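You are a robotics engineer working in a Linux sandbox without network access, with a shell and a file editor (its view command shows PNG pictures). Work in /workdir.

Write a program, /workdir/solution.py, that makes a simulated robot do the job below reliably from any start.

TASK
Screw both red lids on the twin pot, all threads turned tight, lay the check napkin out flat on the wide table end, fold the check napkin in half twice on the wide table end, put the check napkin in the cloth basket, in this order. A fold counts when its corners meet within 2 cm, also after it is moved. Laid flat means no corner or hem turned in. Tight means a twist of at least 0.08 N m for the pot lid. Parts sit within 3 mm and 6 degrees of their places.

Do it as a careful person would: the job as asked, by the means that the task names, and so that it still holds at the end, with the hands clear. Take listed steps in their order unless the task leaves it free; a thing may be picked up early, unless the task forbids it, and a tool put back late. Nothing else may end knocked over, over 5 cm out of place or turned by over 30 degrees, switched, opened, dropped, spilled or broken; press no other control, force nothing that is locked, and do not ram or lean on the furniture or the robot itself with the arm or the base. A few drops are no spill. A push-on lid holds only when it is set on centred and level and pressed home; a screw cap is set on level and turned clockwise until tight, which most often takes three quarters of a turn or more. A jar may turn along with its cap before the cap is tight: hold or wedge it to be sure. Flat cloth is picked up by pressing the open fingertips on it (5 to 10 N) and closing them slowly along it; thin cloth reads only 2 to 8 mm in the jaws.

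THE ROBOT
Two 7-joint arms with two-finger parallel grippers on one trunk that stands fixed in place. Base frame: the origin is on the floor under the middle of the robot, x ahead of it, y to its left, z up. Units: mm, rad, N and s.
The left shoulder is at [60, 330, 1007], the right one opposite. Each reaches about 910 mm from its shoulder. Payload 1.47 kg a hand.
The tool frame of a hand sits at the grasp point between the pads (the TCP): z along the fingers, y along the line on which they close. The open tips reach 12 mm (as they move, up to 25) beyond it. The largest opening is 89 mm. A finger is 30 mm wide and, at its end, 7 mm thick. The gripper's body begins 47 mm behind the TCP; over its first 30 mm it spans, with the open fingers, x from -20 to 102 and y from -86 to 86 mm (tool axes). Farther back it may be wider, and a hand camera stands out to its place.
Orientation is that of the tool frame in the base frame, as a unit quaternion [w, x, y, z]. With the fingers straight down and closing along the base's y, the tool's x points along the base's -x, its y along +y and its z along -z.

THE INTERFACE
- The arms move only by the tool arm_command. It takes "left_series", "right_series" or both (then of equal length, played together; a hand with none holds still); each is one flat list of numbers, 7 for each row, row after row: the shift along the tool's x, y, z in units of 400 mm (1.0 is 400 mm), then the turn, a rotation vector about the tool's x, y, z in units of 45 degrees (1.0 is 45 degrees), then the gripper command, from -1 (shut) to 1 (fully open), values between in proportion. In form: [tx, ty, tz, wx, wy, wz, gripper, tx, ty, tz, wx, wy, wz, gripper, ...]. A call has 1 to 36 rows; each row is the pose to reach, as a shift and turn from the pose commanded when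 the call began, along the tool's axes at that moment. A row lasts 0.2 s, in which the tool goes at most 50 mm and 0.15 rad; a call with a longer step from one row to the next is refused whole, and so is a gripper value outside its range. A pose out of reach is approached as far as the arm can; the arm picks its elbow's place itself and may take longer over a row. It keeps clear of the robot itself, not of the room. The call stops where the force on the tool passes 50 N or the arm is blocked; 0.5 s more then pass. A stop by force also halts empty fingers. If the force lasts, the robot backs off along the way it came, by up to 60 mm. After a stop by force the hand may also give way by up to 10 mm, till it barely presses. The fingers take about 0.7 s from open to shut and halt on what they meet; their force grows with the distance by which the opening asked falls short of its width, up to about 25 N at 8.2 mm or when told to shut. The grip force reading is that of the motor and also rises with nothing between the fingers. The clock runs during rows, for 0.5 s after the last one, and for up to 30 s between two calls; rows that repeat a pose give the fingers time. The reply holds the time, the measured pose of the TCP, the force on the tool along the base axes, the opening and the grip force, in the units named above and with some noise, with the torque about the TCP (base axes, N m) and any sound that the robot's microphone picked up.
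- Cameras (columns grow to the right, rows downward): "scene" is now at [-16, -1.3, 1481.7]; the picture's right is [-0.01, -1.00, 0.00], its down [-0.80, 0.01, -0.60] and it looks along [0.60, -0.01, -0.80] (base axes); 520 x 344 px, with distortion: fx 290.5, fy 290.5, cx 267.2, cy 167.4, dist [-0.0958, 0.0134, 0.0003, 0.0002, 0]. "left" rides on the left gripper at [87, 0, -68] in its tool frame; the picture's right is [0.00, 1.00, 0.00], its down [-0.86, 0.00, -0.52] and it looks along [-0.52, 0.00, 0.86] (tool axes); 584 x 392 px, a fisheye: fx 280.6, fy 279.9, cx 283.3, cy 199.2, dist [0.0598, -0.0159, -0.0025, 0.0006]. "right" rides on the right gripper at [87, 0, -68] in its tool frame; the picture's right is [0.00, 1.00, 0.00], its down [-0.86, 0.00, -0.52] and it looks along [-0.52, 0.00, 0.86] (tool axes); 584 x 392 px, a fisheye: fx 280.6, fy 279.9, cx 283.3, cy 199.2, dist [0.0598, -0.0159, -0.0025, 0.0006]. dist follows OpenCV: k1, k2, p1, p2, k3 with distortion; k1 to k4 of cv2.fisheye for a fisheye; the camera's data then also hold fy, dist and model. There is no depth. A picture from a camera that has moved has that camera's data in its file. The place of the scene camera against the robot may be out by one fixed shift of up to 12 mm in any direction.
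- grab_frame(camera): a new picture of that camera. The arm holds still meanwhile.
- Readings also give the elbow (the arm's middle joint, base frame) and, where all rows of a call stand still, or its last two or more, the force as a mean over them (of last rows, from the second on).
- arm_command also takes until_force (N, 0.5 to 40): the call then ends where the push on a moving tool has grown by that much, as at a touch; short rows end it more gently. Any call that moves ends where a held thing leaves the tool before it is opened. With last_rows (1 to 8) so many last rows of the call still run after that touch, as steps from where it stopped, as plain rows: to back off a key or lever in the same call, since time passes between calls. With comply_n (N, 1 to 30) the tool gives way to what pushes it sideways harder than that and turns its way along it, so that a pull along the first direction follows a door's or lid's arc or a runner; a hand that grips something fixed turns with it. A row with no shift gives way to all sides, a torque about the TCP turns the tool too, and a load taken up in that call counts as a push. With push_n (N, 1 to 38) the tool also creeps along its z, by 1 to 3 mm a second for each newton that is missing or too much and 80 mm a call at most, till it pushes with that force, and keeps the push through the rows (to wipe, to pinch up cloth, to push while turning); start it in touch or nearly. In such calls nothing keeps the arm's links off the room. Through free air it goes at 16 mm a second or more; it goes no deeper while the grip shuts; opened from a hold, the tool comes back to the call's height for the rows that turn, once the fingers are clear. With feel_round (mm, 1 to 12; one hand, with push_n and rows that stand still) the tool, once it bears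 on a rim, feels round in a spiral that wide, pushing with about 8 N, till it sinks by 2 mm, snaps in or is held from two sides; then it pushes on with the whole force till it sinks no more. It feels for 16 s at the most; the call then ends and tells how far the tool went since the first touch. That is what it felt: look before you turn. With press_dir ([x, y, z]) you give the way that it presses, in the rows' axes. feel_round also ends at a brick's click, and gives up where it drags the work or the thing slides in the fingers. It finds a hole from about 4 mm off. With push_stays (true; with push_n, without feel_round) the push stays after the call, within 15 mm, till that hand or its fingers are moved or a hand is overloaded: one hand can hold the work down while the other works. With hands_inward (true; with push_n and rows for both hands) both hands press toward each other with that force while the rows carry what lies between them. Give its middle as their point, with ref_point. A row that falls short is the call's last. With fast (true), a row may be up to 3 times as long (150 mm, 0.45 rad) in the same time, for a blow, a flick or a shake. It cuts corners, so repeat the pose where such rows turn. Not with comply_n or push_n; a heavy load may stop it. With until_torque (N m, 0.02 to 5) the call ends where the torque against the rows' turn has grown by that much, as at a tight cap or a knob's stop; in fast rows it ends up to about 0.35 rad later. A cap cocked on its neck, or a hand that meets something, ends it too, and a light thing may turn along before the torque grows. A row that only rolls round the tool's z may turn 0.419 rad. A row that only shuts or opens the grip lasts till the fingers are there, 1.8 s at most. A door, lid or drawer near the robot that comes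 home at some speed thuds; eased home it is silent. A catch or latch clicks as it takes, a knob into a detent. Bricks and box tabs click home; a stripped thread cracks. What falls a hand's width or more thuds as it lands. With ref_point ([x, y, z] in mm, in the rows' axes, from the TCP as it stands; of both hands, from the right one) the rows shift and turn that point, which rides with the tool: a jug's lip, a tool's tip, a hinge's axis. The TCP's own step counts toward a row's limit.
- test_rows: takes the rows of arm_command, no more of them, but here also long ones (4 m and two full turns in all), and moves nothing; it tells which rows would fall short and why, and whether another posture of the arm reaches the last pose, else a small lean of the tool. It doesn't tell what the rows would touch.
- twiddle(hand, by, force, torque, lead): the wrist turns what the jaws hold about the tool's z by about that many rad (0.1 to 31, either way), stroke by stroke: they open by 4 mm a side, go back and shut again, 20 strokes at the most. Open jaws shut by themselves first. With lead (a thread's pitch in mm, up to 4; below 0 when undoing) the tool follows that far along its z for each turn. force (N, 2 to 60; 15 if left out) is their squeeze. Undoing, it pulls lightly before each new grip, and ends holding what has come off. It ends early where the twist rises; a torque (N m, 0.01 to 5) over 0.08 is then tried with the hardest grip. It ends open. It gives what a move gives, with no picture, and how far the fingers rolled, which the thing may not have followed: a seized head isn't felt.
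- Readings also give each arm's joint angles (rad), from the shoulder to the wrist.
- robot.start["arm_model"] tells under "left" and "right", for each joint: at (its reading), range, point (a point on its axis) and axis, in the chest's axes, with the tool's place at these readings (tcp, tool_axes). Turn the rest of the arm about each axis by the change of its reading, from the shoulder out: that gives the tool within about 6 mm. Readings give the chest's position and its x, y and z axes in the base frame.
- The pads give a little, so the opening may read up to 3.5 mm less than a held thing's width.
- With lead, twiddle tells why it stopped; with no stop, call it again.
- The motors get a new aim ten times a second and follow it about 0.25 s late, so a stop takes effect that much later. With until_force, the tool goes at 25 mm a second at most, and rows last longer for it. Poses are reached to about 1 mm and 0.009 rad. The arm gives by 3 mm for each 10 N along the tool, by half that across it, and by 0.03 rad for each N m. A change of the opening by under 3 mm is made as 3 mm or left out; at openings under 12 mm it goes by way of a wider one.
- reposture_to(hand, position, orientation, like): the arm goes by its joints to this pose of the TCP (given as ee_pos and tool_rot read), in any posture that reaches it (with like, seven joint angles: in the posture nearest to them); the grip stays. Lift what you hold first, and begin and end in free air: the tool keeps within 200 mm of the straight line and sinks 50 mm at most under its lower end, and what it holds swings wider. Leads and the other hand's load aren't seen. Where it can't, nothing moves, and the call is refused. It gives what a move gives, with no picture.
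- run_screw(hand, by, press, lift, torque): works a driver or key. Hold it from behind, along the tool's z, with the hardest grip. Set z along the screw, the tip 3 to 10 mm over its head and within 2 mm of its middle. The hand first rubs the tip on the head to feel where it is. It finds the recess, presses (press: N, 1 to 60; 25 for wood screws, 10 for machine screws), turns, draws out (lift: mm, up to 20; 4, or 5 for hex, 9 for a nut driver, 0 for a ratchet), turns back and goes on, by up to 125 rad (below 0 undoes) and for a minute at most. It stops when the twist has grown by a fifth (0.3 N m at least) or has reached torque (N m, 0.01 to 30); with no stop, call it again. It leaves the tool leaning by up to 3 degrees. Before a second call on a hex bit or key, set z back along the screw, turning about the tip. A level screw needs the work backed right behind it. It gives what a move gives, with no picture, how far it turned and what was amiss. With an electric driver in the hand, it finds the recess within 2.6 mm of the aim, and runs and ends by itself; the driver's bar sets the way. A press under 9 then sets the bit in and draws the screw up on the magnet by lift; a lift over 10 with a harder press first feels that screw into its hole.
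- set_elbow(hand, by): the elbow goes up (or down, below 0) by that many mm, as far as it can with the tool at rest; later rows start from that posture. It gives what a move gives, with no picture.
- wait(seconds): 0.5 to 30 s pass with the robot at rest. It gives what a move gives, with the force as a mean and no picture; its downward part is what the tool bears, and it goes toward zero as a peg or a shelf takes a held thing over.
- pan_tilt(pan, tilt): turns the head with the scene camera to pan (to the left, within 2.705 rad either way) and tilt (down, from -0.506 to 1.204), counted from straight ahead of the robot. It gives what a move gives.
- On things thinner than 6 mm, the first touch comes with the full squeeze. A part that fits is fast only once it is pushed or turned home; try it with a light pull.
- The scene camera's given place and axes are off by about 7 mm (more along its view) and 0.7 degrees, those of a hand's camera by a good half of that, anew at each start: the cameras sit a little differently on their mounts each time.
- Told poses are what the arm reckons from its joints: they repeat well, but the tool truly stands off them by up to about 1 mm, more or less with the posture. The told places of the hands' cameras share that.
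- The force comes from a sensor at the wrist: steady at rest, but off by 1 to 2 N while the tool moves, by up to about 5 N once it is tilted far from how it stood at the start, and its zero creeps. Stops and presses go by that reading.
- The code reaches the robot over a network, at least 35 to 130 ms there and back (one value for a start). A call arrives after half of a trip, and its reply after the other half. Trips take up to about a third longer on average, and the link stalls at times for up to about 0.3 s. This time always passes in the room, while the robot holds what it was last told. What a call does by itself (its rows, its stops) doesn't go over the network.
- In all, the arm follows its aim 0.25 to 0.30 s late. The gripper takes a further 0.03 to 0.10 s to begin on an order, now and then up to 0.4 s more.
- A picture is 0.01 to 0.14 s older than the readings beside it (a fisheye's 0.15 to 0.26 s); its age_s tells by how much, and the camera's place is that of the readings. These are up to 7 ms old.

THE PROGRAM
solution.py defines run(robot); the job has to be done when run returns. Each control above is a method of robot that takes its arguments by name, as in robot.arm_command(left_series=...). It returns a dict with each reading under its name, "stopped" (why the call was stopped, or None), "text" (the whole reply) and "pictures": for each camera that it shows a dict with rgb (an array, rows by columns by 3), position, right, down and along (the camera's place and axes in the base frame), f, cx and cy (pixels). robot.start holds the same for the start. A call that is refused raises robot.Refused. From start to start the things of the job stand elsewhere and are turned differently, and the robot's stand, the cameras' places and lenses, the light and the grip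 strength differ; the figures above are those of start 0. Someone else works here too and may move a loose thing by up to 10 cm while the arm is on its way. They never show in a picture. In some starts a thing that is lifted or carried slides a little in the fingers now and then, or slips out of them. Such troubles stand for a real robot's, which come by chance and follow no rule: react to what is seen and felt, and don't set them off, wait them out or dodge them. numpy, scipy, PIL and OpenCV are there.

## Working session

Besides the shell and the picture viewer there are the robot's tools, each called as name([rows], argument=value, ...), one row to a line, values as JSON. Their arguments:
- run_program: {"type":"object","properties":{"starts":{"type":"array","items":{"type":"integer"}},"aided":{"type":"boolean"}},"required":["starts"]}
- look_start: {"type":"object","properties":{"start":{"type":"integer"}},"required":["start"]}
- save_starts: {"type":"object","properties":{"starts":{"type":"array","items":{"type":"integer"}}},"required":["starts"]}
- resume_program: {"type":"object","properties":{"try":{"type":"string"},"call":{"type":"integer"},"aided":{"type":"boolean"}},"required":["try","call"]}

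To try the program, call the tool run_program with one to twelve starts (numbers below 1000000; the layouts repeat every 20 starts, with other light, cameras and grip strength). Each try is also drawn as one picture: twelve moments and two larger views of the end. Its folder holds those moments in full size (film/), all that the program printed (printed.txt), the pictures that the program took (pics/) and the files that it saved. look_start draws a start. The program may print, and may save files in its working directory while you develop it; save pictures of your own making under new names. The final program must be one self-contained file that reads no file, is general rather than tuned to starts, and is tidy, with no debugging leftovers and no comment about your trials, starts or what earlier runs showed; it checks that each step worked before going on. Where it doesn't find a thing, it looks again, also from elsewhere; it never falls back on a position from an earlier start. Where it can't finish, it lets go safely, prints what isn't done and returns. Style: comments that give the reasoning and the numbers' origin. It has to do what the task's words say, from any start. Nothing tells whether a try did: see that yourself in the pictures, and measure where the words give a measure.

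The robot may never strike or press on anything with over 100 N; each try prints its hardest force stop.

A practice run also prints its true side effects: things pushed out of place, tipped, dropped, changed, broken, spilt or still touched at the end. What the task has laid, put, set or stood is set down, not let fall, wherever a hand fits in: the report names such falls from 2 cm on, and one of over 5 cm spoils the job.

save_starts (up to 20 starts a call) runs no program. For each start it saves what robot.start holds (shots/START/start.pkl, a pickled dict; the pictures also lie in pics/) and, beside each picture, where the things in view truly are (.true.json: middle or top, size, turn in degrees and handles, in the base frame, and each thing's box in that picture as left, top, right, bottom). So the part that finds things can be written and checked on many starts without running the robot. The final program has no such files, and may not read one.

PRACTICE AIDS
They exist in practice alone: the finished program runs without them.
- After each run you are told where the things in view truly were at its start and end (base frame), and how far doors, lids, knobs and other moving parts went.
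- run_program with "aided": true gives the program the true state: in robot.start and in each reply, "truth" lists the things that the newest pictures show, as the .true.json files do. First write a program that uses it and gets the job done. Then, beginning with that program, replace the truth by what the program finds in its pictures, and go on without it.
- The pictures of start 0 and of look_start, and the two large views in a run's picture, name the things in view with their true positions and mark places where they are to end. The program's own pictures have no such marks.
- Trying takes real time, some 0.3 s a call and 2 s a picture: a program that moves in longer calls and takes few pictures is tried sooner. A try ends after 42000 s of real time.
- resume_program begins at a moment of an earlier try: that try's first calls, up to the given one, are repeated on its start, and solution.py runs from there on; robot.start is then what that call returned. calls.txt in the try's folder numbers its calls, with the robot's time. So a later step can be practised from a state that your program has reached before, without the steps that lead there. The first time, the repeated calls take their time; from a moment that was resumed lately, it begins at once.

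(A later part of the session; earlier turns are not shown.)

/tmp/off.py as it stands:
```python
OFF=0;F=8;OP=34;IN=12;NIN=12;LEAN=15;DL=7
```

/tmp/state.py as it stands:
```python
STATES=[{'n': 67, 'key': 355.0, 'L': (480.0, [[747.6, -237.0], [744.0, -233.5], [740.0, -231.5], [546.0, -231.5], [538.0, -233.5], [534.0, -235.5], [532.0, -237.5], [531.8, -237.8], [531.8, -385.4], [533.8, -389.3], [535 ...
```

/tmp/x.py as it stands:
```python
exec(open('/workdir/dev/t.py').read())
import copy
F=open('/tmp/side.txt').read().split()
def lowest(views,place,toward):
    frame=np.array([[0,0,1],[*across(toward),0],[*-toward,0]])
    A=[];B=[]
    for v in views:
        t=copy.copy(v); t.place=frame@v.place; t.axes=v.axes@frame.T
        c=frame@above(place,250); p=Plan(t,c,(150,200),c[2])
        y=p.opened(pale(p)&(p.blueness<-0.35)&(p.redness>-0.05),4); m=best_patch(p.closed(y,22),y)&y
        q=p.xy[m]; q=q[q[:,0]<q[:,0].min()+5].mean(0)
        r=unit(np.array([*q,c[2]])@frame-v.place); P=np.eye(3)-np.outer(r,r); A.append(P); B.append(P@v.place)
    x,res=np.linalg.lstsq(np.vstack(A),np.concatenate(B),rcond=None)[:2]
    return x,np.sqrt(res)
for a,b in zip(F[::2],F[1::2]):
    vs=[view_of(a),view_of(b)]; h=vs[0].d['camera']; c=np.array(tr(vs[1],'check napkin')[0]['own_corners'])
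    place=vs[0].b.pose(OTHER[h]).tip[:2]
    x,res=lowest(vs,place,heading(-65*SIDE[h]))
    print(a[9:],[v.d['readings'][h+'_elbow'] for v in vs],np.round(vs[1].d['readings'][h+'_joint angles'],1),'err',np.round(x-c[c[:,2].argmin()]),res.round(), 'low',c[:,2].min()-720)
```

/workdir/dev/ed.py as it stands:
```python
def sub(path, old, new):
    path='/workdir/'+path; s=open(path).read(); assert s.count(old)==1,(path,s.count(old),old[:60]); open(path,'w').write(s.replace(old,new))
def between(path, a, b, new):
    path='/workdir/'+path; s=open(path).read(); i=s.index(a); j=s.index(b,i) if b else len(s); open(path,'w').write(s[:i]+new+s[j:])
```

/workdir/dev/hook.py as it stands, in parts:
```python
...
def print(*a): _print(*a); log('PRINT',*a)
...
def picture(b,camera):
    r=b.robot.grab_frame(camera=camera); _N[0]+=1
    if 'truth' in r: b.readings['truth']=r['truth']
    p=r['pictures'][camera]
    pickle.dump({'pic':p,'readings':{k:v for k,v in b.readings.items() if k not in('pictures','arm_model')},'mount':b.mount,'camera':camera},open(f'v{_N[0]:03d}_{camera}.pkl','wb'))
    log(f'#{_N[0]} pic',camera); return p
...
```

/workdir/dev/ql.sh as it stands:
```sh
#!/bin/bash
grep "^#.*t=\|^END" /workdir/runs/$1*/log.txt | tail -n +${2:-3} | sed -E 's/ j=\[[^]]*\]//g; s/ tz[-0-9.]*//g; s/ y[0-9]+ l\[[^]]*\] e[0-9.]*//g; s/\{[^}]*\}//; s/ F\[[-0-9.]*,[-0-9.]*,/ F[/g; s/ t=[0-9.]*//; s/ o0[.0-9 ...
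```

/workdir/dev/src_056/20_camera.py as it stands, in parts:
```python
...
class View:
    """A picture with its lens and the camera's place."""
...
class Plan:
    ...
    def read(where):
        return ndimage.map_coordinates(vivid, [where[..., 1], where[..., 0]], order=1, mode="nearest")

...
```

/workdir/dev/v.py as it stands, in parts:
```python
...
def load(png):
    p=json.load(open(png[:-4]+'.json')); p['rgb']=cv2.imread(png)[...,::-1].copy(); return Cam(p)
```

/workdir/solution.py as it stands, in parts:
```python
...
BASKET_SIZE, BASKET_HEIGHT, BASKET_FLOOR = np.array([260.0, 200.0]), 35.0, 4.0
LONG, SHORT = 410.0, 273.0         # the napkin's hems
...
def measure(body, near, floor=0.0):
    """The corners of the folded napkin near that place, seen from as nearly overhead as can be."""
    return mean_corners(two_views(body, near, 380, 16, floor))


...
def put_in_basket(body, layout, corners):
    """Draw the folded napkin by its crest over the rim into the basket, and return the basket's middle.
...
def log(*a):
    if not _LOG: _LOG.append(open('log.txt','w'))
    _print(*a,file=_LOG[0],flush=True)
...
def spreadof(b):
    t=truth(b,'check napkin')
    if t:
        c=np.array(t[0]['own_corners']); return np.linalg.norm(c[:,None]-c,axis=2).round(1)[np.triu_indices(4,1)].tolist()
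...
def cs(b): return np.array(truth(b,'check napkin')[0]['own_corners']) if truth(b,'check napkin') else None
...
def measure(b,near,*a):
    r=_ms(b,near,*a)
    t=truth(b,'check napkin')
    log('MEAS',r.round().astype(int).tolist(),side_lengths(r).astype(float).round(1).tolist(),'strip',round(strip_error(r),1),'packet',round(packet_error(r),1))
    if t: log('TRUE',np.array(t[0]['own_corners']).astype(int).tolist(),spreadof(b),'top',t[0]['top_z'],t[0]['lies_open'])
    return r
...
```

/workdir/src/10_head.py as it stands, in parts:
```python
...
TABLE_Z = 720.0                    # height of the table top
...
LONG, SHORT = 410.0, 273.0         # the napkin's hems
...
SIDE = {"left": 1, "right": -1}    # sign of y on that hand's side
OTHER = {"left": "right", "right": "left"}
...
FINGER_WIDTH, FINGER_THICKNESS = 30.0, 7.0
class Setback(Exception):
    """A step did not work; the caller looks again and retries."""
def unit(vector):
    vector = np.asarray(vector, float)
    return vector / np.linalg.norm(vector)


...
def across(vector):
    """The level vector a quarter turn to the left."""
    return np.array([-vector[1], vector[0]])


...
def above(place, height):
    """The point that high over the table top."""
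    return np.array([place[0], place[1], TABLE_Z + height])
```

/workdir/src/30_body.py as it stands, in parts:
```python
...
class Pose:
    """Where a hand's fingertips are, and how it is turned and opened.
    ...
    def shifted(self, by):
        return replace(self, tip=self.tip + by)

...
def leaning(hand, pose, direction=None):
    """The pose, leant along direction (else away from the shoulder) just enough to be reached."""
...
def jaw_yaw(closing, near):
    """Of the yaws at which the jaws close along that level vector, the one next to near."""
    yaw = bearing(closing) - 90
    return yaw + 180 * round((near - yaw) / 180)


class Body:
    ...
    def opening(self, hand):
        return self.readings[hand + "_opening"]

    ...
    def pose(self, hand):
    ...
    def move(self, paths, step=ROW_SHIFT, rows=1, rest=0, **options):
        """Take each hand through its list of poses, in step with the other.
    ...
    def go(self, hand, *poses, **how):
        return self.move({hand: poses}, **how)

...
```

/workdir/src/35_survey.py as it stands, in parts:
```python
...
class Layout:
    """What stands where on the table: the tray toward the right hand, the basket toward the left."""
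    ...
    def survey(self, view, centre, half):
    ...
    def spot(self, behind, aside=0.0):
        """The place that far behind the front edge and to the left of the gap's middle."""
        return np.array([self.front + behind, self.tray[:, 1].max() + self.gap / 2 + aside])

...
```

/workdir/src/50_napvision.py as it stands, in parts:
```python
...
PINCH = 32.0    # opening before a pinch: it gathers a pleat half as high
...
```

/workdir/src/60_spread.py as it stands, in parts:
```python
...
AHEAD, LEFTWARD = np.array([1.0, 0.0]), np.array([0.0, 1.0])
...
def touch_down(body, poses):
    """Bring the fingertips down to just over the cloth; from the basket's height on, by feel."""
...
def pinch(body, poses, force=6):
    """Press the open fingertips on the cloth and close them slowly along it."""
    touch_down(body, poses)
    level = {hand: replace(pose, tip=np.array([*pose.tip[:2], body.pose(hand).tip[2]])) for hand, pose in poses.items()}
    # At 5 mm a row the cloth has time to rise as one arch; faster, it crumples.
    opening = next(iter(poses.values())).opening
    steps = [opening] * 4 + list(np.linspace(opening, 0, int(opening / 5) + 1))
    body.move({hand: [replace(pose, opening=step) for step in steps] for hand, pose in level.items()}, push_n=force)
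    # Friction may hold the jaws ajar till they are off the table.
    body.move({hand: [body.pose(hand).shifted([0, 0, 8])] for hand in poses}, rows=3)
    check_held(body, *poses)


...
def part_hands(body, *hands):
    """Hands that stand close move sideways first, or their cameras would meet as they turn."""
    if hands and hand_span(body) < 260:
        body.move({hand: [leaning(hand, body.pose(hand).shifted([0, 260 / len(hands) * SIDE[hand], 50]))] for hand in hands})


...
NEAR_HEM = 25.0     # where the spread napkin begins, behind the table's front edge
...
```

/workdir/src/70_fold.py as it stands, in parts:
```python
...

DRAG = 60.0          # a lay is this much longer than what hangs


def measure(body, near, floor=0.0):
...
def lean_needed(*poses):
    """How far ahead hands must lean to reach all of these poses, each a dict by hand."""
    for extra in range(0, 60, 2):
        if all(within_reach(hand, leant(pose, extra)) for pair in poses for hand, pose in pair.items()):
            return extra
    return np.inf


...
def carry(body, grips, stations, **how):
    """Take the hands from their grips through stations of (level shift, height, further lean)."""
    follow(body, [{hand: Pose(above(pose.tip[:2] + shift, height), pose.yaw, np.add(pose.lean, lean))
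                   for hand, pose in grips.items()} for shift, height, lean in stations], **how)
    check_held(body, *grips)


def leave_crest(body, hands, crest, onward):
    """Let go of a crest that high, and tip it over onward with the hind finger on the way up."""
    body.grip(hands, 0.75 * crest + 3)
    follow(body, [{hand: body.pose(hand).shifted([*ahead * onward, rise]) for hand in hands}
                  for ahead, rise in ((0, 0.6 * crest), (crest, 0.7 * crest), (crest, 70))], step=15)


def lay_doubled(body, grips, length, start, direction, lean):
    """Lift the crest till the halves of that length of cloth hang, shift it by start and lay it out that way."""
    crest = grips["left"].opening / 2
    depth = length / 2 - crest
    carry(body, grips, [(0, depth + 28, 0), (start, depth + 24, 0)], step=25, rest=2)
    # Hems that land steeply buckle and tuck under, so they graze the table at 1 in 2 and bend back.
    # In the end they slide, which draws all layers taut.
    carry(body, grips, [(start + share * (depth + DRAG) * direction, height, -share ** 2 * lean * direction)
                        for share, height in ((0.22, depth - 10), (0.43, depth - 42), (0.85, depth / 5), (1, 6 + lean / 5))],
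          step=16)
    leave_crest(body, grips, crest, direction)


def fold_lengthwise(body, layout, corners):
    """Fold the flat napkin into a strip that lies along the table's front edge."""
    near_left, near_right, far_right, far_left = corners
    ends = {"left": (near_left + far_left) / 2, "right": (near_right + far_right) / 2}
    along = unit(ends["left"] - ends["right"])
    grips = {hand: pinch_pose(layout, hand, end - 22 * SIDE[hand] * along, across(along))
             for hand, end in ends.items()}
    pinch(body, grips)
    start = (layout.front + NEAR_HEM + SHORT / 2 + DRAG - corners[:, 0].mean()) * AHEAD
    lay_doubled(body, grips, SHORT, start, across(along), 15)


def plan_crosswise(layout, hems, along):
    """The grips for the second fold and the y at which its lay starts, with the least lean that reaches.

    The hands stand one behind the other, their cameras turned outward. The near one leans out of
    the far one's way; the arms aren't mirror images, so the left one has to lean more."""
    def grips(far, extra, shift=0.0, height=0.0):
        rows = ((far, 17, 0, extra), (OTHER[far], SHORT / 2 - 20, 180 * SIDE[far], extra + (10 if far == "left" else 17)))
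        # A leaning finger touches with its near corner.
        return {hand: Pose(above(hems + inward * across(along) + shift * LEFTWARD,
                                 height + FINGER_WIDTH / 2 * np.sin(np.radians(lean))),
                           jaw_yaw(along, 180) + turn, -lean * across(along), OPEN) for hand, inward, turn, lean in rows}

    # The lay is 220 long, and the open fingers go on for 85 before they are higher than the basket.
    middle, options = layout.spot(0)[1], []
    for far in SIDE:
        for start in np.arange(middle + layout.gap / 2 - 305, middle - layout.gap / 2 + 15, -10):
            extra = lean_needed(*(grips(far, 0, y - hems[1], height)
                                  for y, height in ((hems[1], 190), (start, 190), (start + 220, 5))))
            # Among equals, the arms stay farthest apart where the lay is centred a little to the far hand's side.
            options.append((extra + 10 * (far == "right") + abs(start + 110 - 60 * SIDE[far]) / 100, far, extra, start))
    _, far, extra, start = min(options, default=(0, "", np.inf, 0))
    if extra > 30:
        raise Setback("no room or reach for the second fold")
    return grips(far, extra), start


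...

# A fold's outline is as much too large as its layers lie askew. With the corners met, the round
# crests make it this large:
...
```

```bash
cd /workdir
python3 - <<'E'
exec(open('/workdir/dev/ed.py').read())
p='/workdir/src/70_fold.py'
between(p,'def lay_doubled(','def fold_lengthwise(','''def lay_doubled(body, grips, length, start, direction, lean):
    """Lift the crest till the halves of that length of cloth hang, shift it by start and lay it out that way."""
    crest, raised = PINCH / 2, max(pose.tip[2] for pose in grips.values()) - TABLE_Z
    depth = length / 2 - crest
    carry(body, grips, [(0, raised + depth + 28, 0), (start, raised + depth + 24, 0)], step=25, rest=2)
    # Hems that land steeply buckle and tuck under, so they graze the table at 1 in 2 and bend back.
    # In the end they slide, which draws all layers taut.
    carry(body, grips, [(start + share * (depth + DRAG) * direction, raised + height, -share ** 2 * lean * direction)
                        for share, height in ((0.22, depth - 10), (0.43, depth - 42), (0.85, depth / 5), (1, 6 + lean / 5))],
          step=16)
    leave_crest(body, grips, crest, direction)


''')
between(p,'def plan_crosswise(','# A fold\'s outline','''def plan_crosswise(layout, hems, crest, along):
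    """The grips for the second fold and the y at which its lay starts, with the least lean that reaches.

    The hands stand one behind the other, their cameras turned outward. The near one leans out of
    the far one's way; the arms aren't mirror images, so the left one has to lean more."""
    def grips(far, lean, shift=0.0, height=0.0):
        rows = ((far, hems - 8 * outward, 0, lean),
                (OTHER[far], crest + 11 * outward, 180 * SIDE[far], lean + (7 if far == "left" else 14)))
        return {hand: Pose(above(heel + HEEL * outward + shift * LEFTWARD, height + FINGER_WIDTH / 2 * np.sin(np.radians(tilt))),
                           jaw_yaw(along, 180) + turn, tilt * outward, PINCH + 2) for hand, heel, turn, tilt in rows}

    # The lay is 250 long, and the open fingers go on for 45 before they are higher than the basket.
    outward, middle, options = -across(along), layout.spot(0)[1], []
    for far in SIDE:
        for start in np.arange(middle + layout.gap / 2 - 305, middle - layout.gap / 2 + 15, -10):
            extra = lean_needed(*(grips(far, 15, y - hems[1], height)
                                  for y, height in ((hems[1], 215), (start, 215), (start + 250, 6))))
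            # Among equals, the arms stay farthest apart where the lay is centred a little to the far hand's side.
            options.append((extra + 10 * (far == "right") + abs(start + 125 - 75 * SIDE[far]) / 100, far, extra, start))
    _, far, extra, start = min(options, default=(0, "", np.inf, 0))
    if extra > 20:
        raise Setback("no room or reach for the second fold")
    return grips(far, 15 + extra), start


def fold_crosswise(body, layout, corners):
    """Fold the strip in half. Each degree by which the grips' line is askew parts the corners by 6 mm.

    Inside the strip a pinch takes the upper layer alone. At the very hems it takes the lower one
    too, so the hands lean and bear on the cloth only with their fingers' heels."""
    near_left, near_right, far_right, far_left = corners
    along = unit(near_left + far_left - near_right - far_right)
    # The half underneath goes the longer way round the crest, and gets 2 mm more.
    hems, crest = (far_left + far_right) / 2 - 2 * along, (near_left + near_right) / 2 - 2 * along
    grips, start = plan_crosswise(layout, hems, crest, along)
    body.move({hand: [leaning(hand, pose.shifted([0, 150 * SIDE[hand], 130]))] for hand, pose in grips.items()})
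    pinch(body, grips, force=7)
    lay_doubled(body, grips, LONG, (start - hems[1]) * LEFTWARD, along, 0)
    part_hands(body, *SIDE)


''')
sub(p,'DRAG = 60.0          # a lay is this much longer than what hangs\n','DRAG = 60.0          # a lay is this much longer than what hangs\nHEEL = 12.0          # a leaning finger touches this far behind the middle of its end\n')
sub('/workdir/src/60_spread.py','    # At 5 mm a row the cloth has time to rise as one arch; faster, it crumples.\n','    # Slowly is 5 mm a row, 25 mm a second.\n')
E
cat dev/ed.py; cat dev/t.py; sed -n 55,115p src/70_fold.py
```

```text
def sub(path, old, new):
    path='/workdir/'+path; s=open(path).read(); assert s.count(old)==1,(path,s.count(old),old[:60]); open(path,'w').write(s.replace(old,new))
def between(path, a, b, new):
    path='/workdir/'+path; s=open(path).read(); i=s.index(a); j=s.index(b,i) if b else len(s); open(path,'w').write(s[:i]+new+s[j:])
import glob,json,pickle,time
for _f in sorted(glob.glob('/workdir/src/*.py')): exec(compile(open(_f).read(),_f,'exec'))
np.set_printoptions(suppress=True, linewidth=200, precision=2)
def pic(png):
    p=json.load(open(png[:-4]+'.json')); p['rgb']=cv2.imread(png)[...,::-1].copy(); return p
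def hv(p,err,tcp=None):
    v=View(p); R=v.axes.T@MOUNT_AXES; t=mounted_view(p,err)
    tcp=v.place-R@MOUNT_PLACE if tcp is None else np.array(tcp)
    return View(p,tcp+R@t.place,t.axes@R.T)
def show(plan,mask=None,pts=(),scale=1):
    im=np.clip(plan.rgb,0,255).astype(np.uint8).copy(); im[~plan.seen]//=3
    if mask is not None:
        cs,_=cv2.findContours(mask.astype(np.uint8),cv2.RETR_LIST,cv2.CHAIN_APPROX_NONE); cv2.drawContours(im,cs,-1,(0,255,255),1)
    for p in pts: cv2.circle(im,tuple(np.round(plan.index(p[:2])[::-1]).astype(int)),2,(0,0,255),-1)
    im=im[::-1,::-1,::-1]
    return cv2.resize(im,None,fx=scale,fy=scale,interpolation=cv2.INTER_AREA)
class FakeRobot:
    def __init__(s,r): s.start=r
_MC={}
def view_of(f,mount=None):
    d=pickle.load(open(f,'rb')); b=Body(FakeRobot({**d['readings'],'pictures':{}})); b.mount=dict(d['mount']) if mount is None else {h:mount for h in SIDE}
    b.mount_fit={h:1 for h in SIDE}; b.picture=lambda c:d['pic']; h=d['camera']
    if h!='scene' and not b.mount[h].any():
        k=f.rsplit('/',1)[0]+f'/pics/000_{h}.png'
        if k not in _MC: _MC[k]=mount_error(pic(k),88.8)[0]
        b.mount[h]=_MC[k]
    v=View(d['pic']) if h=='scene' else b.look(h); v.d=d; v.b=b; return v
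def grid(ims,cols,out='/tmp/m.png'):
    H=max(i.shape[0] for i in ims); W=max(i.shape[1] for i in ims)
    M=np.zeros((H*((len(ims)+cols-1)//cols),W*cols,3),np.uint8)
    for k,i in enumerate(ims): M[k//cols*H:k//cols*H+i.shape[0],k%cols*W:k%cols*W+i.shape[1]]=i
    cv2.imwrite(out,M)
def tr(v,name): return [t for t in v.d['readings'].get('truth') or [] if t['name']==name]
def lay_doubled(body, grips, length, start, direction, lean):
    """Lift the crest till the halves of that length of cloth hang, shift it by start and lay it out that way."""
    crest = grips["left"].opening / 2
    depth = length / 2 - crest
    carry(body, grips, [(0, depth + 28, 0), (start, depth + 24, 0)], step=25, rest=2)
    # Hems that land steeply buckle and tuck under, so they graze the table at 1 in 2 and bend back.
    # In the end they slide, which draws all layers taut.
    carry(body, grips, [(start + share * (depth + DRAG) * direction, height, -share ** 2 * lean * direction)
                        for share, height in ((0.22, depth - 10), (0.43, depth - 42), (0.85, depth / 5), (1, 6 + lean / 5))],
          step=16)
    leave_crest(body, grips, crest, direction)


def fold_lengthwise(body, layout, corners):
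    """Fold the flat napkin into a strip that lies along the table's front edge."""
    near_left, near_right, far_right, far_left = corners
    ends = {"left": (near_left + far_left) / 2, "right": (near_right + far_right) / 2}
    along = unit(ends["left"] - ends["right"])
    grips = {hand: pinch_pose(layout, hand, end - 22 * SIDE[hand] * along, across(along))
             for hand, end in ends.items()}
    pinch(body, grips)
    start = (layout.front + NEAR_HEM + SHORT / 2 + DRAG - corners[:, 0].mean()) * AHEAD
    lay_doubled(body, grips, SHORT, start, across(along), 15)


def plan_crosswise(layout, hems, along):
    """The grips for the second fold and the y at which its lay starts, with the least lean that reaches.

    The hands stand one behind the other, their cameras turned outward. The near one leans out of
    the far one's way; the arms aren't mirror images, so the left one has to lean more."""
    def grips(far, extra, shift=0.0, height=0.0):
        rows = ((far, 17, 0, extra), (OTHER[far], SHORT / 2 - 20, 180 * SIDE[far], extra + (10 if far == "left" else 17)))
        # A leaning finger touches with its near corner.
        return {hand: Pose(above(hems + inward * across(along) + shift * LEFTWARD,
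                                 height + FINGER_WIDTH / 2 * np.sin(np.radians(lean))),
                           jaw_yaw(along, 180) + turn, -lean * across(along), OPEN) for hand, inward, turn, lean in rows}

    # The lay is 220 long, and the open fingers go on for 85 before they are higher than the basket.
    middle, options = layout.spot(0)[1], []
    for far in SIDE:
        for start in np.arange(middle + layout.gap / 2 - 305, middle - layout.gap / 2 + 15, -10):
            extra = lean_needed(*(grips(far, 0, y - hems[1], height)
                                  for y, height in ((hems[1], 190), (start, 190), (start + 220, 5))))
            # Among equals, the arms stay farthest apart where the lay is centred a little to the far hand's side.
            options.append((extra + 10 * (far == "right") + abs(start + 110 - 60 * SIDE[far]) / 100, far, extra, start))
    _, far, extra, start = min(options, default=(0, "", np.inf, 0))
    if extra > 30:
        raise Setback("no room or reach for the second fold")
    return grips(far, extra), start


def fold_crosswise(body, layout, corners):
    """Fold the strip in half. Each degree by which the grips' line is askew parts the corners by 6 mm.

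    The lower layer lags some 8 mm behind the upper one, so only wide open fingers gather both."""
    near_left, near_right, far_right, far_left = corners
    along = unit(near_left + far_left - near_right - far_right)
    hems = (far_left + far_right) / 2 - along    # the half underneath goes the longer way round the crest
    grips, start = plan_crosswise(layout, hems, along)
    body.move({hand: [leaning(hand, pose.shifted([0, 150 * SIDE[hand], 130]))] for hand, pose in grips.items()})
    pinch(body, grips, force=5)Traceback (most recent call last):
  File "<stdin>", line 3, in <module>
  File "<string>", line 4, in between
FileNotFoundError: [Errno 2] No such file or directory: '/workdir//workdir/src/70_fold.py'
```

```bash
cd /workdir; python3 - <<'E'
exec(open('/workdir/dev/ed.py').read())
p='src/70_fold.py'
between(p,'def lay_doubled(','def fold_lengthwise(','''def lay_doubled(body, grips, length, start, direction, lean):
    """Lift the crest till the halves of that length of cloth hang, shift it by start and lay it out that way."""
    crest, raised = PINCH / 2, max(pose.tip[2] for pose in grips.values()) - TABLE_Z
    depth = length / 2 - crest
    carry(body, grips, [(0, raised + depth + 28, 0), (start, raised + depth + 24, 0)], step=25, rest=2)
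    # Hems that land steeply buckle and tuck under, so they graze the table at 1 in 2 and bend back.
    # In the end they slide, which draws all layers taut.
    carry(body, grips, [(start + share * (depth + DRAG) * direction, raised + height, -share ** 2 * lean * direction)
                        for share, height in ((0.22, depth - 10), (0.43, depth - 42), (0.85, depth / 5), (1, 6 + lean / 5))],
          step=16)
    leave_crest(body, grips, crest, direction)


''')
between(p,'def plan_crosswise(','# A fold\'s outline','''def plan_crosswise(layout, hems, crest, along):
    """The grips for the second fold and the y at which its lay starts, with the least lean that reaches.

    The hands stand one behind the other, their cameras turned outward. The near one leans out of
    the far one's way; the arms aren't mirror images, so the left one has to lean more."""
    def grips(far, lean, shift=0.0, height=0.0):
        rows = ((far, hems - 8 * outward, 0, lean),
                (OTHER[far], crest + 11 * outward, 180 * SIDE[far], lean + (7 if far == "left" else 14)))
        return {hand: Pose(above(heel + HEEL * outward + shift * LEFTWARD, height + FINGER_WIDTH / 2 * np.sin(np.radians(tilt))),
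                           jaw_yaw(along, 180) + turn, tilt * outward, PINCH + 2) for hand, heel, turn, tilt in rows}

    # The lay is 250 long, and the fingers need 55 more before they are higher than the basket.
    outward, middle, options = -across(along), layout.spot(0)[1], []
    for far in SIDE:
        for start in np.arange(middle + layout.gap / 2 - 305, middle - layout.gap / 2 + 15, -10):
            extra = lean_needed(*(grips(far, 15, y - hems[1], height)
                                  for y, height in ((hems[1], 215), (start, 215), (start + 250, 6))))
            # Among equals, the arms stay farthest apart where the lay is centred a little to the far hand's side.
            options.append((extra + 10 * (far == "right") + abs(start + 125 - 75 * SIDE[far]) / 100, far, extra, start))
    _, far, extra, start = min(options, default=(0, "", np.inf, 0))
    if extra > 20:
        raise Setback("no room or reach for the second fold")
    return grips(far, 15 + extra), start


def fold_crosswise(body, layout, corners):
    """Fold the strip in half. Each degree by which the grips' line is askew parts the corners by 6 mm.

    Inside the strip a pinch takes the upper layer alone. At the very hems it takes the lower one
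    too, so the hands lean and bear on the cloth only with their fingers' heels."""
    near_left, near_right, far_right, far_left = corners
    along = unit(near_left + far_left - near_right - far_right)
    # The half underneath goes the longer way round the crest, and gets 2 mm more.
    hems, crest = (far_left + far_right) / 2 - 2 * along, (near_left + near_right) / 2 - 2 * along
    grips, start = plan_crosswise(layout, hems, crest, along)
    body.move({hand: [leaning(hand, pose.shifted([0, 150 * SIDE[hand], 130]))] for hand, pose in grips.items()})
    pinch(body, grips, force=7)
    lay_doubled(body, grips, LONG, (start - hems[1]) * LEFTWARD, along, 0)
    part_hands(body, *SIDE)


''')
sub(p,'DRAG = 60.0          # a lay is this much longer than what hangs\n','DRAG = 60.0          # a lay is this much longer than what hangs\nHEEL = 12.0          # a leaning finger touches this far behind the middle of its end\n')
sub('src/60_spread.py','    # At 5 mm a row the cloth has time to rise as one arch; faster, it crumples.\n','    # Slowly is 5 mm a row, 25 mm a second.\n')
E
cat dev/fan.py; ls shots | head -30; python3 - <<'E'
exec(open('/workdir/dev/t.py').read())
import os
for n in range(20):
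    f=f'/workdir/shots/{n}/start.pkl'
    if not os.path.exists(f): print(n,'none'); continue
    s=pickle.load(open(f,'rb')); L=Layout()
    try: L.survey(View(s['pictures']['scene']),(620,0),(380,850))
    except Setback as e: print(n,e); continue
    lack=480-L.gap
    if lack>8: L.basket=L.basket+[0,min(lack,38)]
    if lack>46: L.tray=L.tray-[0,min(lack-38,28)]
    crest=L.spot(NEAR_HEM+8); hems=crest+[138,0]
    try:
        g,st=plan_crosswise(L,hems,crest,LEFTWARD)
        print(n,round(L.front),round(L.gap),'mid',round(crest[1]),{h:(np.round(p.tip[0]),round(p.lean[0])) for h,p in g.items()},round(st))
    except Setback as e: print(n,round(L.front),round(L.gap),e)
E
```

```text
exec(open('/workdir/dev/t.py').read())
import re,sys
def phase(n,place,along):
    p=n.plan; d=p.xy-place
    w=np.exp(-(d@along)**2/(2*24**2)-(d@across(along))**2/(2*12**2))*p.shrunk(n.mask,4)
    sw=w*(p.blueness-p.mean(p.blueness,n.mask,14))
    return (sw*np.exp(2j*np.pi*(d@along)/CHECK)).sum()
for f in sorted(glob.glob('/workdir/runs/'+sys.argv[1]+'/log.txt')):
    L=open(f).read().split('\n')
    for i,l in enumerate(L):
        if l.startswith('>> fold_crosswise'):
            pics=[re.match(r'#(\d+) pic (\w+)',x) for x in L[:i]]; pics=[m for m in pics if m][-2:]
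            mv=[x for x in L[i:i+14] if re.match(r'#\d+ t=\S+ [LR]\[',x)]
            if len(mv)<7 or 'short' in mv[1] or len(pics)<2: continue
            tips=lambda x:np.array([eval(m) for m in re.findall(r'[LR](\[[^]]*\]) y',x)])[:,:2]
            cor=lambda x:np.array(eval(re.search(r'\| (\[\[.*\]\])',x)[1]),float)
            vs=[view_of(f[:-7]+f'v{int(m[1]):03d}_{m[2]}.pkl') for m in pics]; t=tr(vs[1],'check napkin')[0]
            ns=[Napkin(v,t['centre'],(220,330)) for v in vs]; c=np.mean([n.corners() for n in ns],0)
            T=tips(mv[1]); T2=tips(mv[2]); own=cor(mv[0]); left=own[:,1]>own[:,1].mean()
            hang=cor(mv[4]); lay=cor(mv[6])
            ax=unit(c[0]+c[3]-c[1]-c[2]); mid=(c[2]+c[3]-c[0]-c[1])/2
            pat=[]; ph=[]
            for n in ns:
                cc=n.corners(); o=(cc.mean(0)-c.mean(0)); far=c.mean(0)+o-48*across(ax); near=c.mean(0)+o+48*across(ax)
                a,b=phase(n,far,ax),phase(n,near,ax); pat.append(np.angle(a/b)/2/np.pi*CHECK/96); ph.append(np.angle(a+b)/2/np.pi*CHECK)
            perp=bearing(ax)-90
            print(f.split('/')[-2][-2:],'pinch-perp %5.1f (after %5.1f) mid-perp %5.1f'%(bearing(T[0]-T[1])-perp,bearing(T2[0]-T2[1])-perp,bearing(mid)-perp),'pat-perp',np.degrees(pat).round(1),'white at',np.round(ph,1),
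              'fanhang %5.1f fanlay %5.1f'%(hang[left,0].mean()-hang[~left,0].mean(),lay[left,0].mean()-lay[~left,0].mean()),'dy',(lay[left,1].round()-lay[~left,1].mean()).round(),'pin off %.1f'%((T.mean(0)-c.mean(0))@ax),re.findall(r'op(\S+)',mv[3]))
0
1
10
11
12
13
14
15
16
17
18
19
2
3
4
5
6
7
8
9
0 378 460 mid 16 {'left': (np.float64(553.0), 15), 'right': (np.float64(434.0), 22)} -59
1 492 480 mid -94 {'right': (np.float64(667.0), 15), 'left': (np.float64(548.0), 29)} -199
2 312 472 mid 52 {'left': (np.float64(487.0), 15), 'right': (np.float64(368.0), 22)} -47
3 464 480 mid 32 {'left': (np.float64(639.0), 15), 'right': (np.float64(520.0), 22)} -53
4 356 472 mid 108 {'left': (np.float64(531.0), 15), 'right': (np.float64(412.0), 22)} -51
5 386 480 mid 70 {'left': (np.float64(561.0), 15), 'right': (np.float64(442.0), 22)} -55
6 398 480 mid -48 {'left': (np.float64(573.0), 15), 'right': (np.float64(454.0), 22)} -113
7 462 508 mid 32 {'left': (np.float64(637.0), 15), 'right': (np.float64(518.0), 22)} -49
8 370 522 mid 43 {'left': (np.float64(545.0), 15), 'right': (np.float64(426.0), 22)} -51
9 462 510 mid 91 {'left': (np.float64(637.0), 15), 'right': (np.float64(518.0), 22)} -49
10 372 504 mid -6 {'left': (np.float64(547.0), 15), 'right': (np.float64(428.0), 22)} -59
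11 420 480 mid 12 {'left': (np.float64(595.0), 15), 'right': (np.float64(476.0), 22)} -53
12 374 476 mid 20 {'left': (np.float64(549.0), 15), 'right': (np.float64(430.0), 22)} -47
13 314 478 mid 3 {'left': (np.float64(489.0), 15), 'right': (np.float64(370.0), 22)} -63
14 414 480 mid 36 {'left': (np.float64(589.0), 15), 'right': (np.float64(470.0), 22)} -49
15 414 472 mid 46 {'left': (np.float64(589.0), 15), 'right': (np.float64(470.0), 22)} -53
16 318 490 mid 133 {'left': (np.float64(493.0), 15), 'right': (np.float64(374.0), 22)} -47
17 424 484 mid 28 {'left': (np.float64(599.0), 15), 'right': (np.float64(480.0), 22)} -55
18 424 500 mid 98 {'left': (np.float64(599.0), 15), 'right': (np.float64(480.0), 22)} -47
19 370 516 mid -22 {'left': (np.float64(545.0), 15), 'right': (np.float64(426.0), 22)} -69
```

```bash
cd /workdir; cat dev/rb.sh dev/build.sh; cat > dev/q7.py <<'E'
MEASURED={67:[[506, 242], [509, -173], [646, -173], [644, 249]],76:[[361, 345], [354, -70], [491, -73], [499, 347]]}
def run(robot):
    b,L=start(robot)
    try:
        fold_crosswise(b,L,np.array(MEASURED[b.n],float))
        log('END',cs(b).tolist(),spreadof(b))
        packet=measure(b,L.spot(NEAR_HEM + SHORT / 4, 70))
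        packet = measure(b, put_in_basket(b, L, packet), BASKET_FLOOR + 2)
    except Setback as e: print(e)
E
dev/rb.sh '060_start67:164' dev/q7.py; python3 -c "import ast;ast.parse(open('solution.py').read())"
```

```text
#!/bin/bash
# rb.sh 'RUN:CALL RUN:CALL' dev/x.py : build for resumes of those runs (state picked by the clock)
cd /workdir; python3 - "$1" > /tmp/state.py <<'P'
import pickle,glob,sys,numpy as np
S=[]
for a in sys.argv[1].split():
    r,c=a.split(':'); r='runs/'+r; s=pickle.load(open(r+'/state.pkl','rb'))
    t=[float(l.split()[1]) for l in open(r+'/calls.txt') if l.split()[0]==c][0]
    S.append({'n':int(r.split('start')[1]),'key':t,'L':(float(s['L'][0]),*[np.round(x,1).tolist() for x in s['L'][1:]]),'mount':{h:np.array(m).tolist() for h,m in s['mount'].items()}})
print('STATES='+repr(S))
print([(s['n'],s['key']) for s in S],file=sys.stderr)
P
shift; dev/build.sh dev/hook.py /tmp/state.py "$@"
#!/bin/bash
cd /workdir; cat src/*.py "$@" > solution.py; python3 -m py_compile solution.py && rm -rf __pycache__[(67, 355.0)]
```

resume_program(try="060_start67", call=164, aided=true)

```text
start 67: the program ran to its end; ended at 441 s after 29 calls; force stops 0; side effects: none; picture: runs/071_start67/film.png
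truly, at the start (base frame, mm): twin pot middle [690.0, -310.0, 759.0], turned -90.0 degrees; pot lid middle [585.0, -265.0, 731.0], turned -90.0 degrees; pot lid middle [585.0, -355.0, 731.0], turned -90.0 degrees; check napkin middle [681.0, 20.0, 739.0], its own corners [[618.0, 74.0, 724.0], [660.0, -60.0, 731.0], [633.0, -91.0, 738.0], [725.0, 94.0, 721.0]], 30% lying open; wide table end top [665.0, 0.0, 720.0], turned 90.0 degrees; cloth basket top [643.0, 409.0, 724.0], turned -89.0 degrees; dish cloth middle [581.0, -601.0, 723.0], its own corners [[644.0, -657.0, 721.0], [645.0, -650.0, 723.0], [642.0, -650.0, 724.0], [639.0, -655.0, 725.0]], 27% lying open; cloth basket middle [643.0, 409.0, 737.0], turned -89.0 degrees; food container middle [760.0, -590.0, 746.0], turned 94.0 degrees
truly, at the end (base frame, mm): twin pot middle [692.0, -311.0, 759.0], turned -94.0 degrees; pot lid middle [695.0, -270.0, 790.0], turned -98.0 degrees; pot lid middle [690.0, -352.0, 790.0], turned -94.0 degrees; check napkin middle [628.0, 397.0, 728.0], its own corners [[646.0, 284.0, 745.0], [644.0, 284.0, 751.0], [714.0, 313.0, 729.0], [709.0, 312.0, 729.0]], 29% lying open; wide table end top [665.0, 0.0, 720.0], turned 90.0 degrees; cloth basket top [643.0, 409.0, 724.0], turned -89.0 degrees; cloth basket middle [643.0, 409.0, 737.0], turned -89.0 degrees; pastry brush middle [795.0, 540.0, 726.0], turned -94.0 degrees; dish cloth middle [581.0, -601.0, 723.0], its own corners [[644.0, -657.0, 721.0], [645.0, -650.0, 723.0], [642.0, -650.0, 724.0], [639.0, -655.0, 725.0]], 27% lying open; pot tray middle [637.0, -311.0, 726.0], turned -90.0 degrees
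```

```bash
cd /workdir; dev/ql.sh 071 | cut -c1-250; grep -h "MEAS\|TRUE\|PLAN" runs/071*/log.txt
```

```text
#3 L[649.4,35.8,9.2] op34.4 F[1.0] R[531.1,32.6,10.8] op34.0 F[0.1] | [[638,246,721],[646,-170,721],[645,-173,722],[641,239,721]] top730
#4 L[652.3,35.4,4.5] op1.6 F[6.0] R[535.1,34.1,6.2] op5.6 F[7.6] | [[648,228,721],[651,-154,721],[649,-156,722],[650,221,721]] top737
#5 L[650.8,35.7,8.5] op1.6 F[0.8] R[533.8,32.7,10.1] op2.4 F[-0.1] | [[646,227,721],[651,-155,721],[649,-156,722],[647,221,721]] top741
#6 L[649,-53,218] op1.6 F[1.0] R[531,-57,218] op2.4 F[-0.2] | [[598,-30,722],[598,-41,724],[643,-59,742],[642,-33,746]] top948
#7 L[646.1,198.0,12.5] op1.6 F[0.8] R[528.8,192.7,11.0] op2.4 F[0.7] | [[583,-13,721],[582,-14,721],[645,5,721],[646,22,722]] top749
#8 L[646.1,198.2,12.5] op14.8 F[0.6] R[528.6,193.0,11.1] op14.4 F[0.0] | [[584,-13,721],[582,-14,721],[646,4,721],[646,22,722]] top749
#9 L[646,213,83] op14.8 F[0.8] R[529,209,80] op14.4 F[0.2] | [[584,-13,721],[582,-14,721],[646,4,721],[646,22,722]] top749
#10 L[646,344,133] op14.8 F[1.0] R[528,80,131] op14.4 F[-0.1] | [[584,-13,721],[582,-14,721],[646,4,721],[646,22,722]] top749
END [[584.0, -13.0, 721.0], [582.0, -14.0, 721.0], [646.0, 4.0, 721.0], [646.0, 22.0, 722.0]] [2.2, 64.3, 71.2, 66.5, 73.4, 18.0]
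#11 L[537,95,266] op88.8 F[1.0] R[351,-440,242] op88.8 F[0.4] | [[584,-13,721],[582,-14,721],[646,4,721],[646,22,722]] top749
#13 reposture left [-0.531, -0.024, 1.035, 2.005, -0.14, 0.913, 0.574] [-0.229, -0.016, 0.735, 2.005, -0.154, 0.913, 0.583] 
#14 L[529,88,288] op88.8 F[0.7] R[351,-440,240] op88.8 F[0.0] | [[584,-13,721],[582,-14,721],[646,4,721],[646,22,722]] top749
#16 reposture left [-0.312, 0.255, 0.902, 1.641, -0.202, 1.346, -2.346] [0.445, 0.168, 0.037, 1.644, -0.009, 1.33, -2.485] 
#17 L[592,415,251] op88.8 F[0.8] | [[584,-13,721],[582,-14,721],[646,4,721],[646,22,722]] top749
#19 L[576,203,49] op24.0 F[0.6] | [[584,-13,721],[582,-14,721],[646,4,721],[646,22,722]] top749
#20 L[575.5,202.9,9.3] op24.0 F[0.4] | [[584,-13,721],[582,-14,721],[645,4,721],[646,22,722]] top749
#21 L[575.4,196.7,3.7] op2.0 F[0.4] | [[583,-14,721],[582,-14,721],[646,5,722],[646,21,723]] top750
#22 L[575,209,17] op2.0 F[0.3] | [[583,-10,721],[581,-10,721],[643,16,724],[645,26,725]] top752
#23 L[636.6,502.2,12.8] op2.0 F[0.4] | [[646,284,745],[644,284,751],[714,313,729],[709,313,729]] top751
#24 L[636.5,502.1,12.7] op20.0 F[0.4] | [[646,284,745],[644,284,751],[714,313,729],[709,312,729]] top751
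#25 L[636,502,83] op20.0 F[0.6] | [[646,284,745],[644,284,751],[714,313,729],[709,312,729]] top751
#26 L[607,409,267] op88.8 F[0.7] R[350,-440,239] op88.8 F[-0.1] | [[646,284,745],[644,284,751],[714,313,729],[709,312,729]] top751
#28 L[603,392,287] op88.8 F[0.6] R[350,-440,240] op88.8 F[0.1] | [[646,284,745],[644,284,751],[714,313,729],[709,312,729]] top751
PLAN {'left': [15.0, 0.0], 'right': [22.0, 0.0]} -52
MEAS [[505, 210], [497, -14], [649, 4], [646, 218]] [224.2, 152.3, 213.8, 140.9] strip 32.0 packet 20.1
TRUE [[584, -13, 721], [582, -14, 721], [646, 4, 721], [646, 22, 722]] [2.2, 64.3, 71.2, 66.5, 73.4, 18.0] top 749.0 0.28
MEAS [[565, 491], [548, 268], [710, 311], [711, 536]] [223.2, 167.5, 225.2, 153.2] strip 58.1 packet 49.5
TRUE [[646, 284, 745], [644, 284, 751], [714, 313, 729], [709, 312, 729]] [6.3, 75.6, 70.8, 78.9, 74.1, 5.1] top 751.0 0.29
```

```bash
cd /workdir
cat dev/snap2.py; sed -n 1,40p dev/q4.py; cat dev/ql.sh
```

```text
import sys,re
exec(open('/workdir/dev/t.py').read())
r='runs/'+sys.argv[1]; L=open(r+'/log.txt').read().split('\n'); ims=[]; sc=float(sys.argv[3])
for i,l in enumerate(L):
    if l.startswith('SNAP'):
        m=re.match(r'#(\d+) pic (\w+)',L[i+1]); d=pickle.load(open(f'{r}/v{int(m[1]):03d}_{m[2]}.pkl','rb'))
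        im=d['pic']['rgb'][160:360,110:460,::-1][::-1,::-1]
        im=cv2.resize((255*(im/255.)**0.7).astype(np.uint8),None,fx=sc,fy=sc,interpolation=cv2.INTER_AREA); cv2.putText(im,l[5:],(3,12),0,0.45,(255,255,0)); ims.append(im)
grid(ims,int(sys.argv[2]))
MEASURED={67:[[506, 242], [509, -173], [646, -173], [644, 249]],76:[[361, 345], [354, -70], [491, -73], [499, 347]]}
def run(robot):
    b,L=start(robot)
    try:
        c=np.array(MEASURED[b.n],float)+[0,OFF]; nl,nr,fr,fl=c
        along=unit(nl+fl-nr-fr); hems=(fl+fr)/2-along
        grips,st=plan_crosswise(L,hems,along); far,near=grips
        log('>> fold_crosswise')
        b.move({h:[leaning(h,p.shifted([0,150*SIDE[h],130]))] for h,p in grips.items()})
        def snap(tag): log('SNAP',tag,b.opening('left'),b.opening('right')); b.picture(far)
        def ramp(a,c): return list(np.linspace(a,c,int(abs(a-c)/6)+2)[1:])
        def lev(h,op): return replace(grips[h],tip=np.array([*grips[h].tip[:2],b.pose(h).tip[2]]),opening=op)
        for k,(a,c) in enumerate(STROKES):
            if k==0: touch_down(b,{h:replace(p,opening=a) for h,p in grips.items()})
            elif a!=last:
                b.move({h:[b.pose(h).shifted([0,0,7]),replace(p.shifted([0,0,8]),opening=a),replace(p.shifted([0,0,5-drawn_back(a)]),opening=a)] for h,p in grips.items()},rows=2)
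            b.move({h:[lev(h,o) for o in [a]*(0 if k and a==last else 4)+ramp(a,c)] for h in SIDE},push_n=F); snap(k); last=c
        b.move({h:[b.pose(h).shifted([0,0,8])] for h in SIDE},rows=3)
        lay_doubled(b,{h:replace(p,opening=84) for h,p in grips.items()},LONG,(st-hems[1])*LEFTWARD,along,0)
        log('END',cs(b).tolist(),spreadof(b))
    except Setback as e: print(e)
#!/bin/bash
grep "^#.*t=\|^END" /workdir/runs/$1*/log.txt | tail -n +${2:-3} | sed -E 's/ j=\[[^]]*\]//g; s/ tz[-0-9.]*//g; s/ y[0-9]+ l\[[^]]*\] e[0-9.]*//g; s/\{[^}]*\}//; s/ F\[[-0-9.]*,[-0-9.]*,/ F[/g; s/ t=[0-9.]*//; s/ o0[.0-9]*//; s/  +/ /g' | cut -c1-200
```

```bash
cd /workdir; cat > dev/q8.py <<'E'
MEASURED={67:[[506, 242], [509, -173], [646, -173], [644, 249]],76:[[361, 345], [354, -70], [491, -73], [499, 347]]}
def run(robot):
    b,L=start(robot)
    try:
        c=np.array(MEASURED[b.n],float)+[0,OFF]; nl,nr,fr,fl=c
        along=unit(nl+fl-nr-fr); hems=(fl+fr)/2-2*along; crest=(nl+nr)/2-2*along
        grips,st=plan_crosswise(L,hems+(IN-8)*across(along),crest,along); far,near=grips
        grips[far]=replace(grips[far],opening=OP)
        log('>> fold_crosswise')
        b.move({h:[leaning(h,p.shifted([0,150*SIDE[h],130]))] for h,p in grips.items()})
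        def snap(tag): log('SNAP',tag,b.opening('left'),b.opening('right')); b.picture(far)
        def close(h,F):
            op=grips[h].opening; p=replace(grips[h],tip=np.array([*grips[h].tip[:2],b.pose(h).tip[2]]))
            b.go(h,*[replace(p,opening=o) for o in [op]*4+list(np.linspace(op,0,int(op/5)+1))],push_n=F)
        touch_down(b,grips)
        close(near,6)
        b.go(near,b.pose(near).shifted([0,0,LIFT]),rows=3); snap('near')
        close(far,F); snap('far')
        b.move({h:[b.pose(h).shifted([0,0,8])] for h in SIDE},rows=3)
        lay_doubled(b,grips,LONG,(st-hems[1])*LEFTWARD,along,0)
        log('END',cs(b).tolist(),spreadof(b))
    except Setback as e: print(e)
E
echo 'OFF=0;F=4;OP=34;IN=12;LIFT=12' > /tmp/off.py; dev/rb.sh '060_start67:164' /tmp/off.py dev/q8.py
```

```text
[(67, 355.0)]
```

resume_program(try="060_start67", call=164, aided=true)

```text
start 67: the program ran to its end; ended at 400 s after 13 calls; force stops 0; side effects: none; picture: runs/072_start67/film.png
truly, at the start (base frame, mm): twin pot middle [690.0, -310.0, 759.0], turned -90.0 degrees; pot lid middle [585.0, -265.0, 731.0], turned -90.0 degrees; pot lid middle [585.0, -355.0, 731.0], turned -90.0 degrees; check napkin middle [681.0, 20.0, 739.0], its own corners [[618.0, 74.0, 724.0], [660.0, -60.0, 731.0], [633.0, -91.0, 738.0], [725.0, 94.0, 721.0]], 30% lying open; wide table end top [665.0, 0.0, 720.0], turned 90.0 degrees; cloth basket top [643.0, 409.0, 724.0], turned -89.0 degrees; dish cloth middle [581.0, -601.0, 723.0], its own corners [[644.0, -657.0, 721.0], [645.0, -650.0, 723.0], [642.0, -650.0, 724.0], [639.0, -655.0, 725.0]], 27% lying open; cloth basket middle [643.0, 409.0, 737.0], turned -89.0 degrees; food container middle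 [760.0, -590.0, 746.0], turned 94.0 degrees
truly, at the end (base frame, mm): twin pot middle [692.0, -311.0, 759.0], turned -94.0 degrees; pot lid middle [695.0, -270.0, 790.0], turned -98.0 degrees; pot lid middle [690.0, -352.0, 790.0], turned -94.0 degrees; check napkin middle [582.0, 103.0, 723.0], its own corners [[648.0, 4.0, 721.0], [646.0, 1.0, 721.0], [649.0, 2.0, 724.0], [654.0, 19.0, 725.0]], 26% lying open; wide table end top [665.0, 0.0, 720.0], turned 90.0 degrees; cloth basket top [643.0, 409.0, 724.0], turned -89.0 degrees; cloth basket middle [643.0, 409.0, 737.0], turned -89.0 degrees; pastry brush middle [795.0, 540.0, 726.0], turned -94.0 degrees; wide bowl middle [1012.0, 123.0, 761.0], turned 90.0 degrees; ribbed bowl middle [1020.0, 279.0, 761.0], turned 90.0 degrees; pastry wrapper middle [1048.0, 138.0, 730.0], its own corners [[1067.0, 118.0, 740.0], [1058.0, 161.0, 747.0], [1031.0, 157.0, 724.0], [1031.0, 112.0, 724.0]], 93% lying open
```

```bash
cd /workdir; dev/ql.sh 072; python3 dev/snap2.py 072_start67 2 1.6
```

```text
#3 L[645.0,35.8,9.4] op34.4 F[1.1] R[530.5,32.8,10.4] op34.0 F[-0.1] | [[638,246,721],[646,-170,721],[645,-173,722],[641,239,721]] top730
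#4 R[535.0,33.8,6.2] op5.2 F[7.3] | [[625,242,721],[631,-165,721],[629,-168,723],[628,236,721]] top735
#5 R[534.7,32.5,13.6] op2.4 F[-0.1] | [[622,240,721],[631,-165,721],[629,-168,723],[625,233,721]] top743
#7 L[647.2,35.7,5.9] op6.4 F[4.3] | [[634,230,721],[639,-161,721],[640,-160,722],[637,224,721]] top743
#9 L[645.6,36.1,11.6] op2.8 F[1.2] R[534,32,22] op2.4 F[-0.1] | [[637,225,721],[641,-159,721],[642,-158,722],[639,217,721]] top751
#10 L[644,-52,221] op2.8 F[0.6] R[532,-55,219] op2.4 F[0.1] | [[653,-48,743],[651,-57,744],[659,-62,750],[659,-45,758]] top954
#11 L[643.6,196.2,11.2] op2.8 F[1.8] R[529.7,192.9,12.3] op2.4 F[1.5] | [[648,4,721],[646,2,721],[649,2,723],[654,19,725]] top744
#12 L[643.6,196.3,11.1] op14.8 F[0.8] R[527.7,193.2,10.9] op14.4 F[0.1] | [[648,4,721],[646,1,721],[649,2,724],[654,19,725]] top742
#13 L[644,212,81] op14.8 F[0.8] R[528,209,81] op14.4 F[-0.2] | [[648,4,721],[646,1,721],[649,2,724],[654,19,725]] top740
END [[648.0, 4.0, 721.0], [646.0, 1.0, 721.0], [649.0, 2.0, 724.0], [654.0, 19.0, 725.0]] [3.6, 3.7, 16.6, 4.4, 20.1, 17.7]
```

View /tmp/m.png

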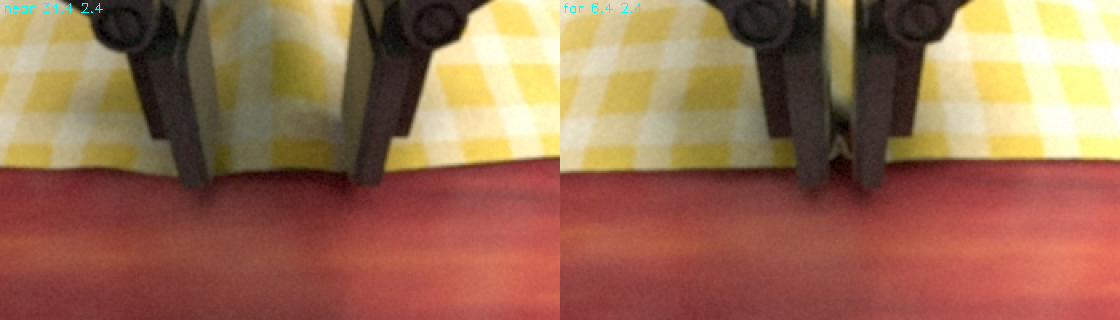

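```bash
cd /workdir; echo 'OFF=-3;F=3;OP=34;IN=24;LIFT=20' > /tmp/off.py; dev/rb.sh '060_start67:164' /tmp/off.py dev/q8.py
```

```text
[(67, 355.0)]
```

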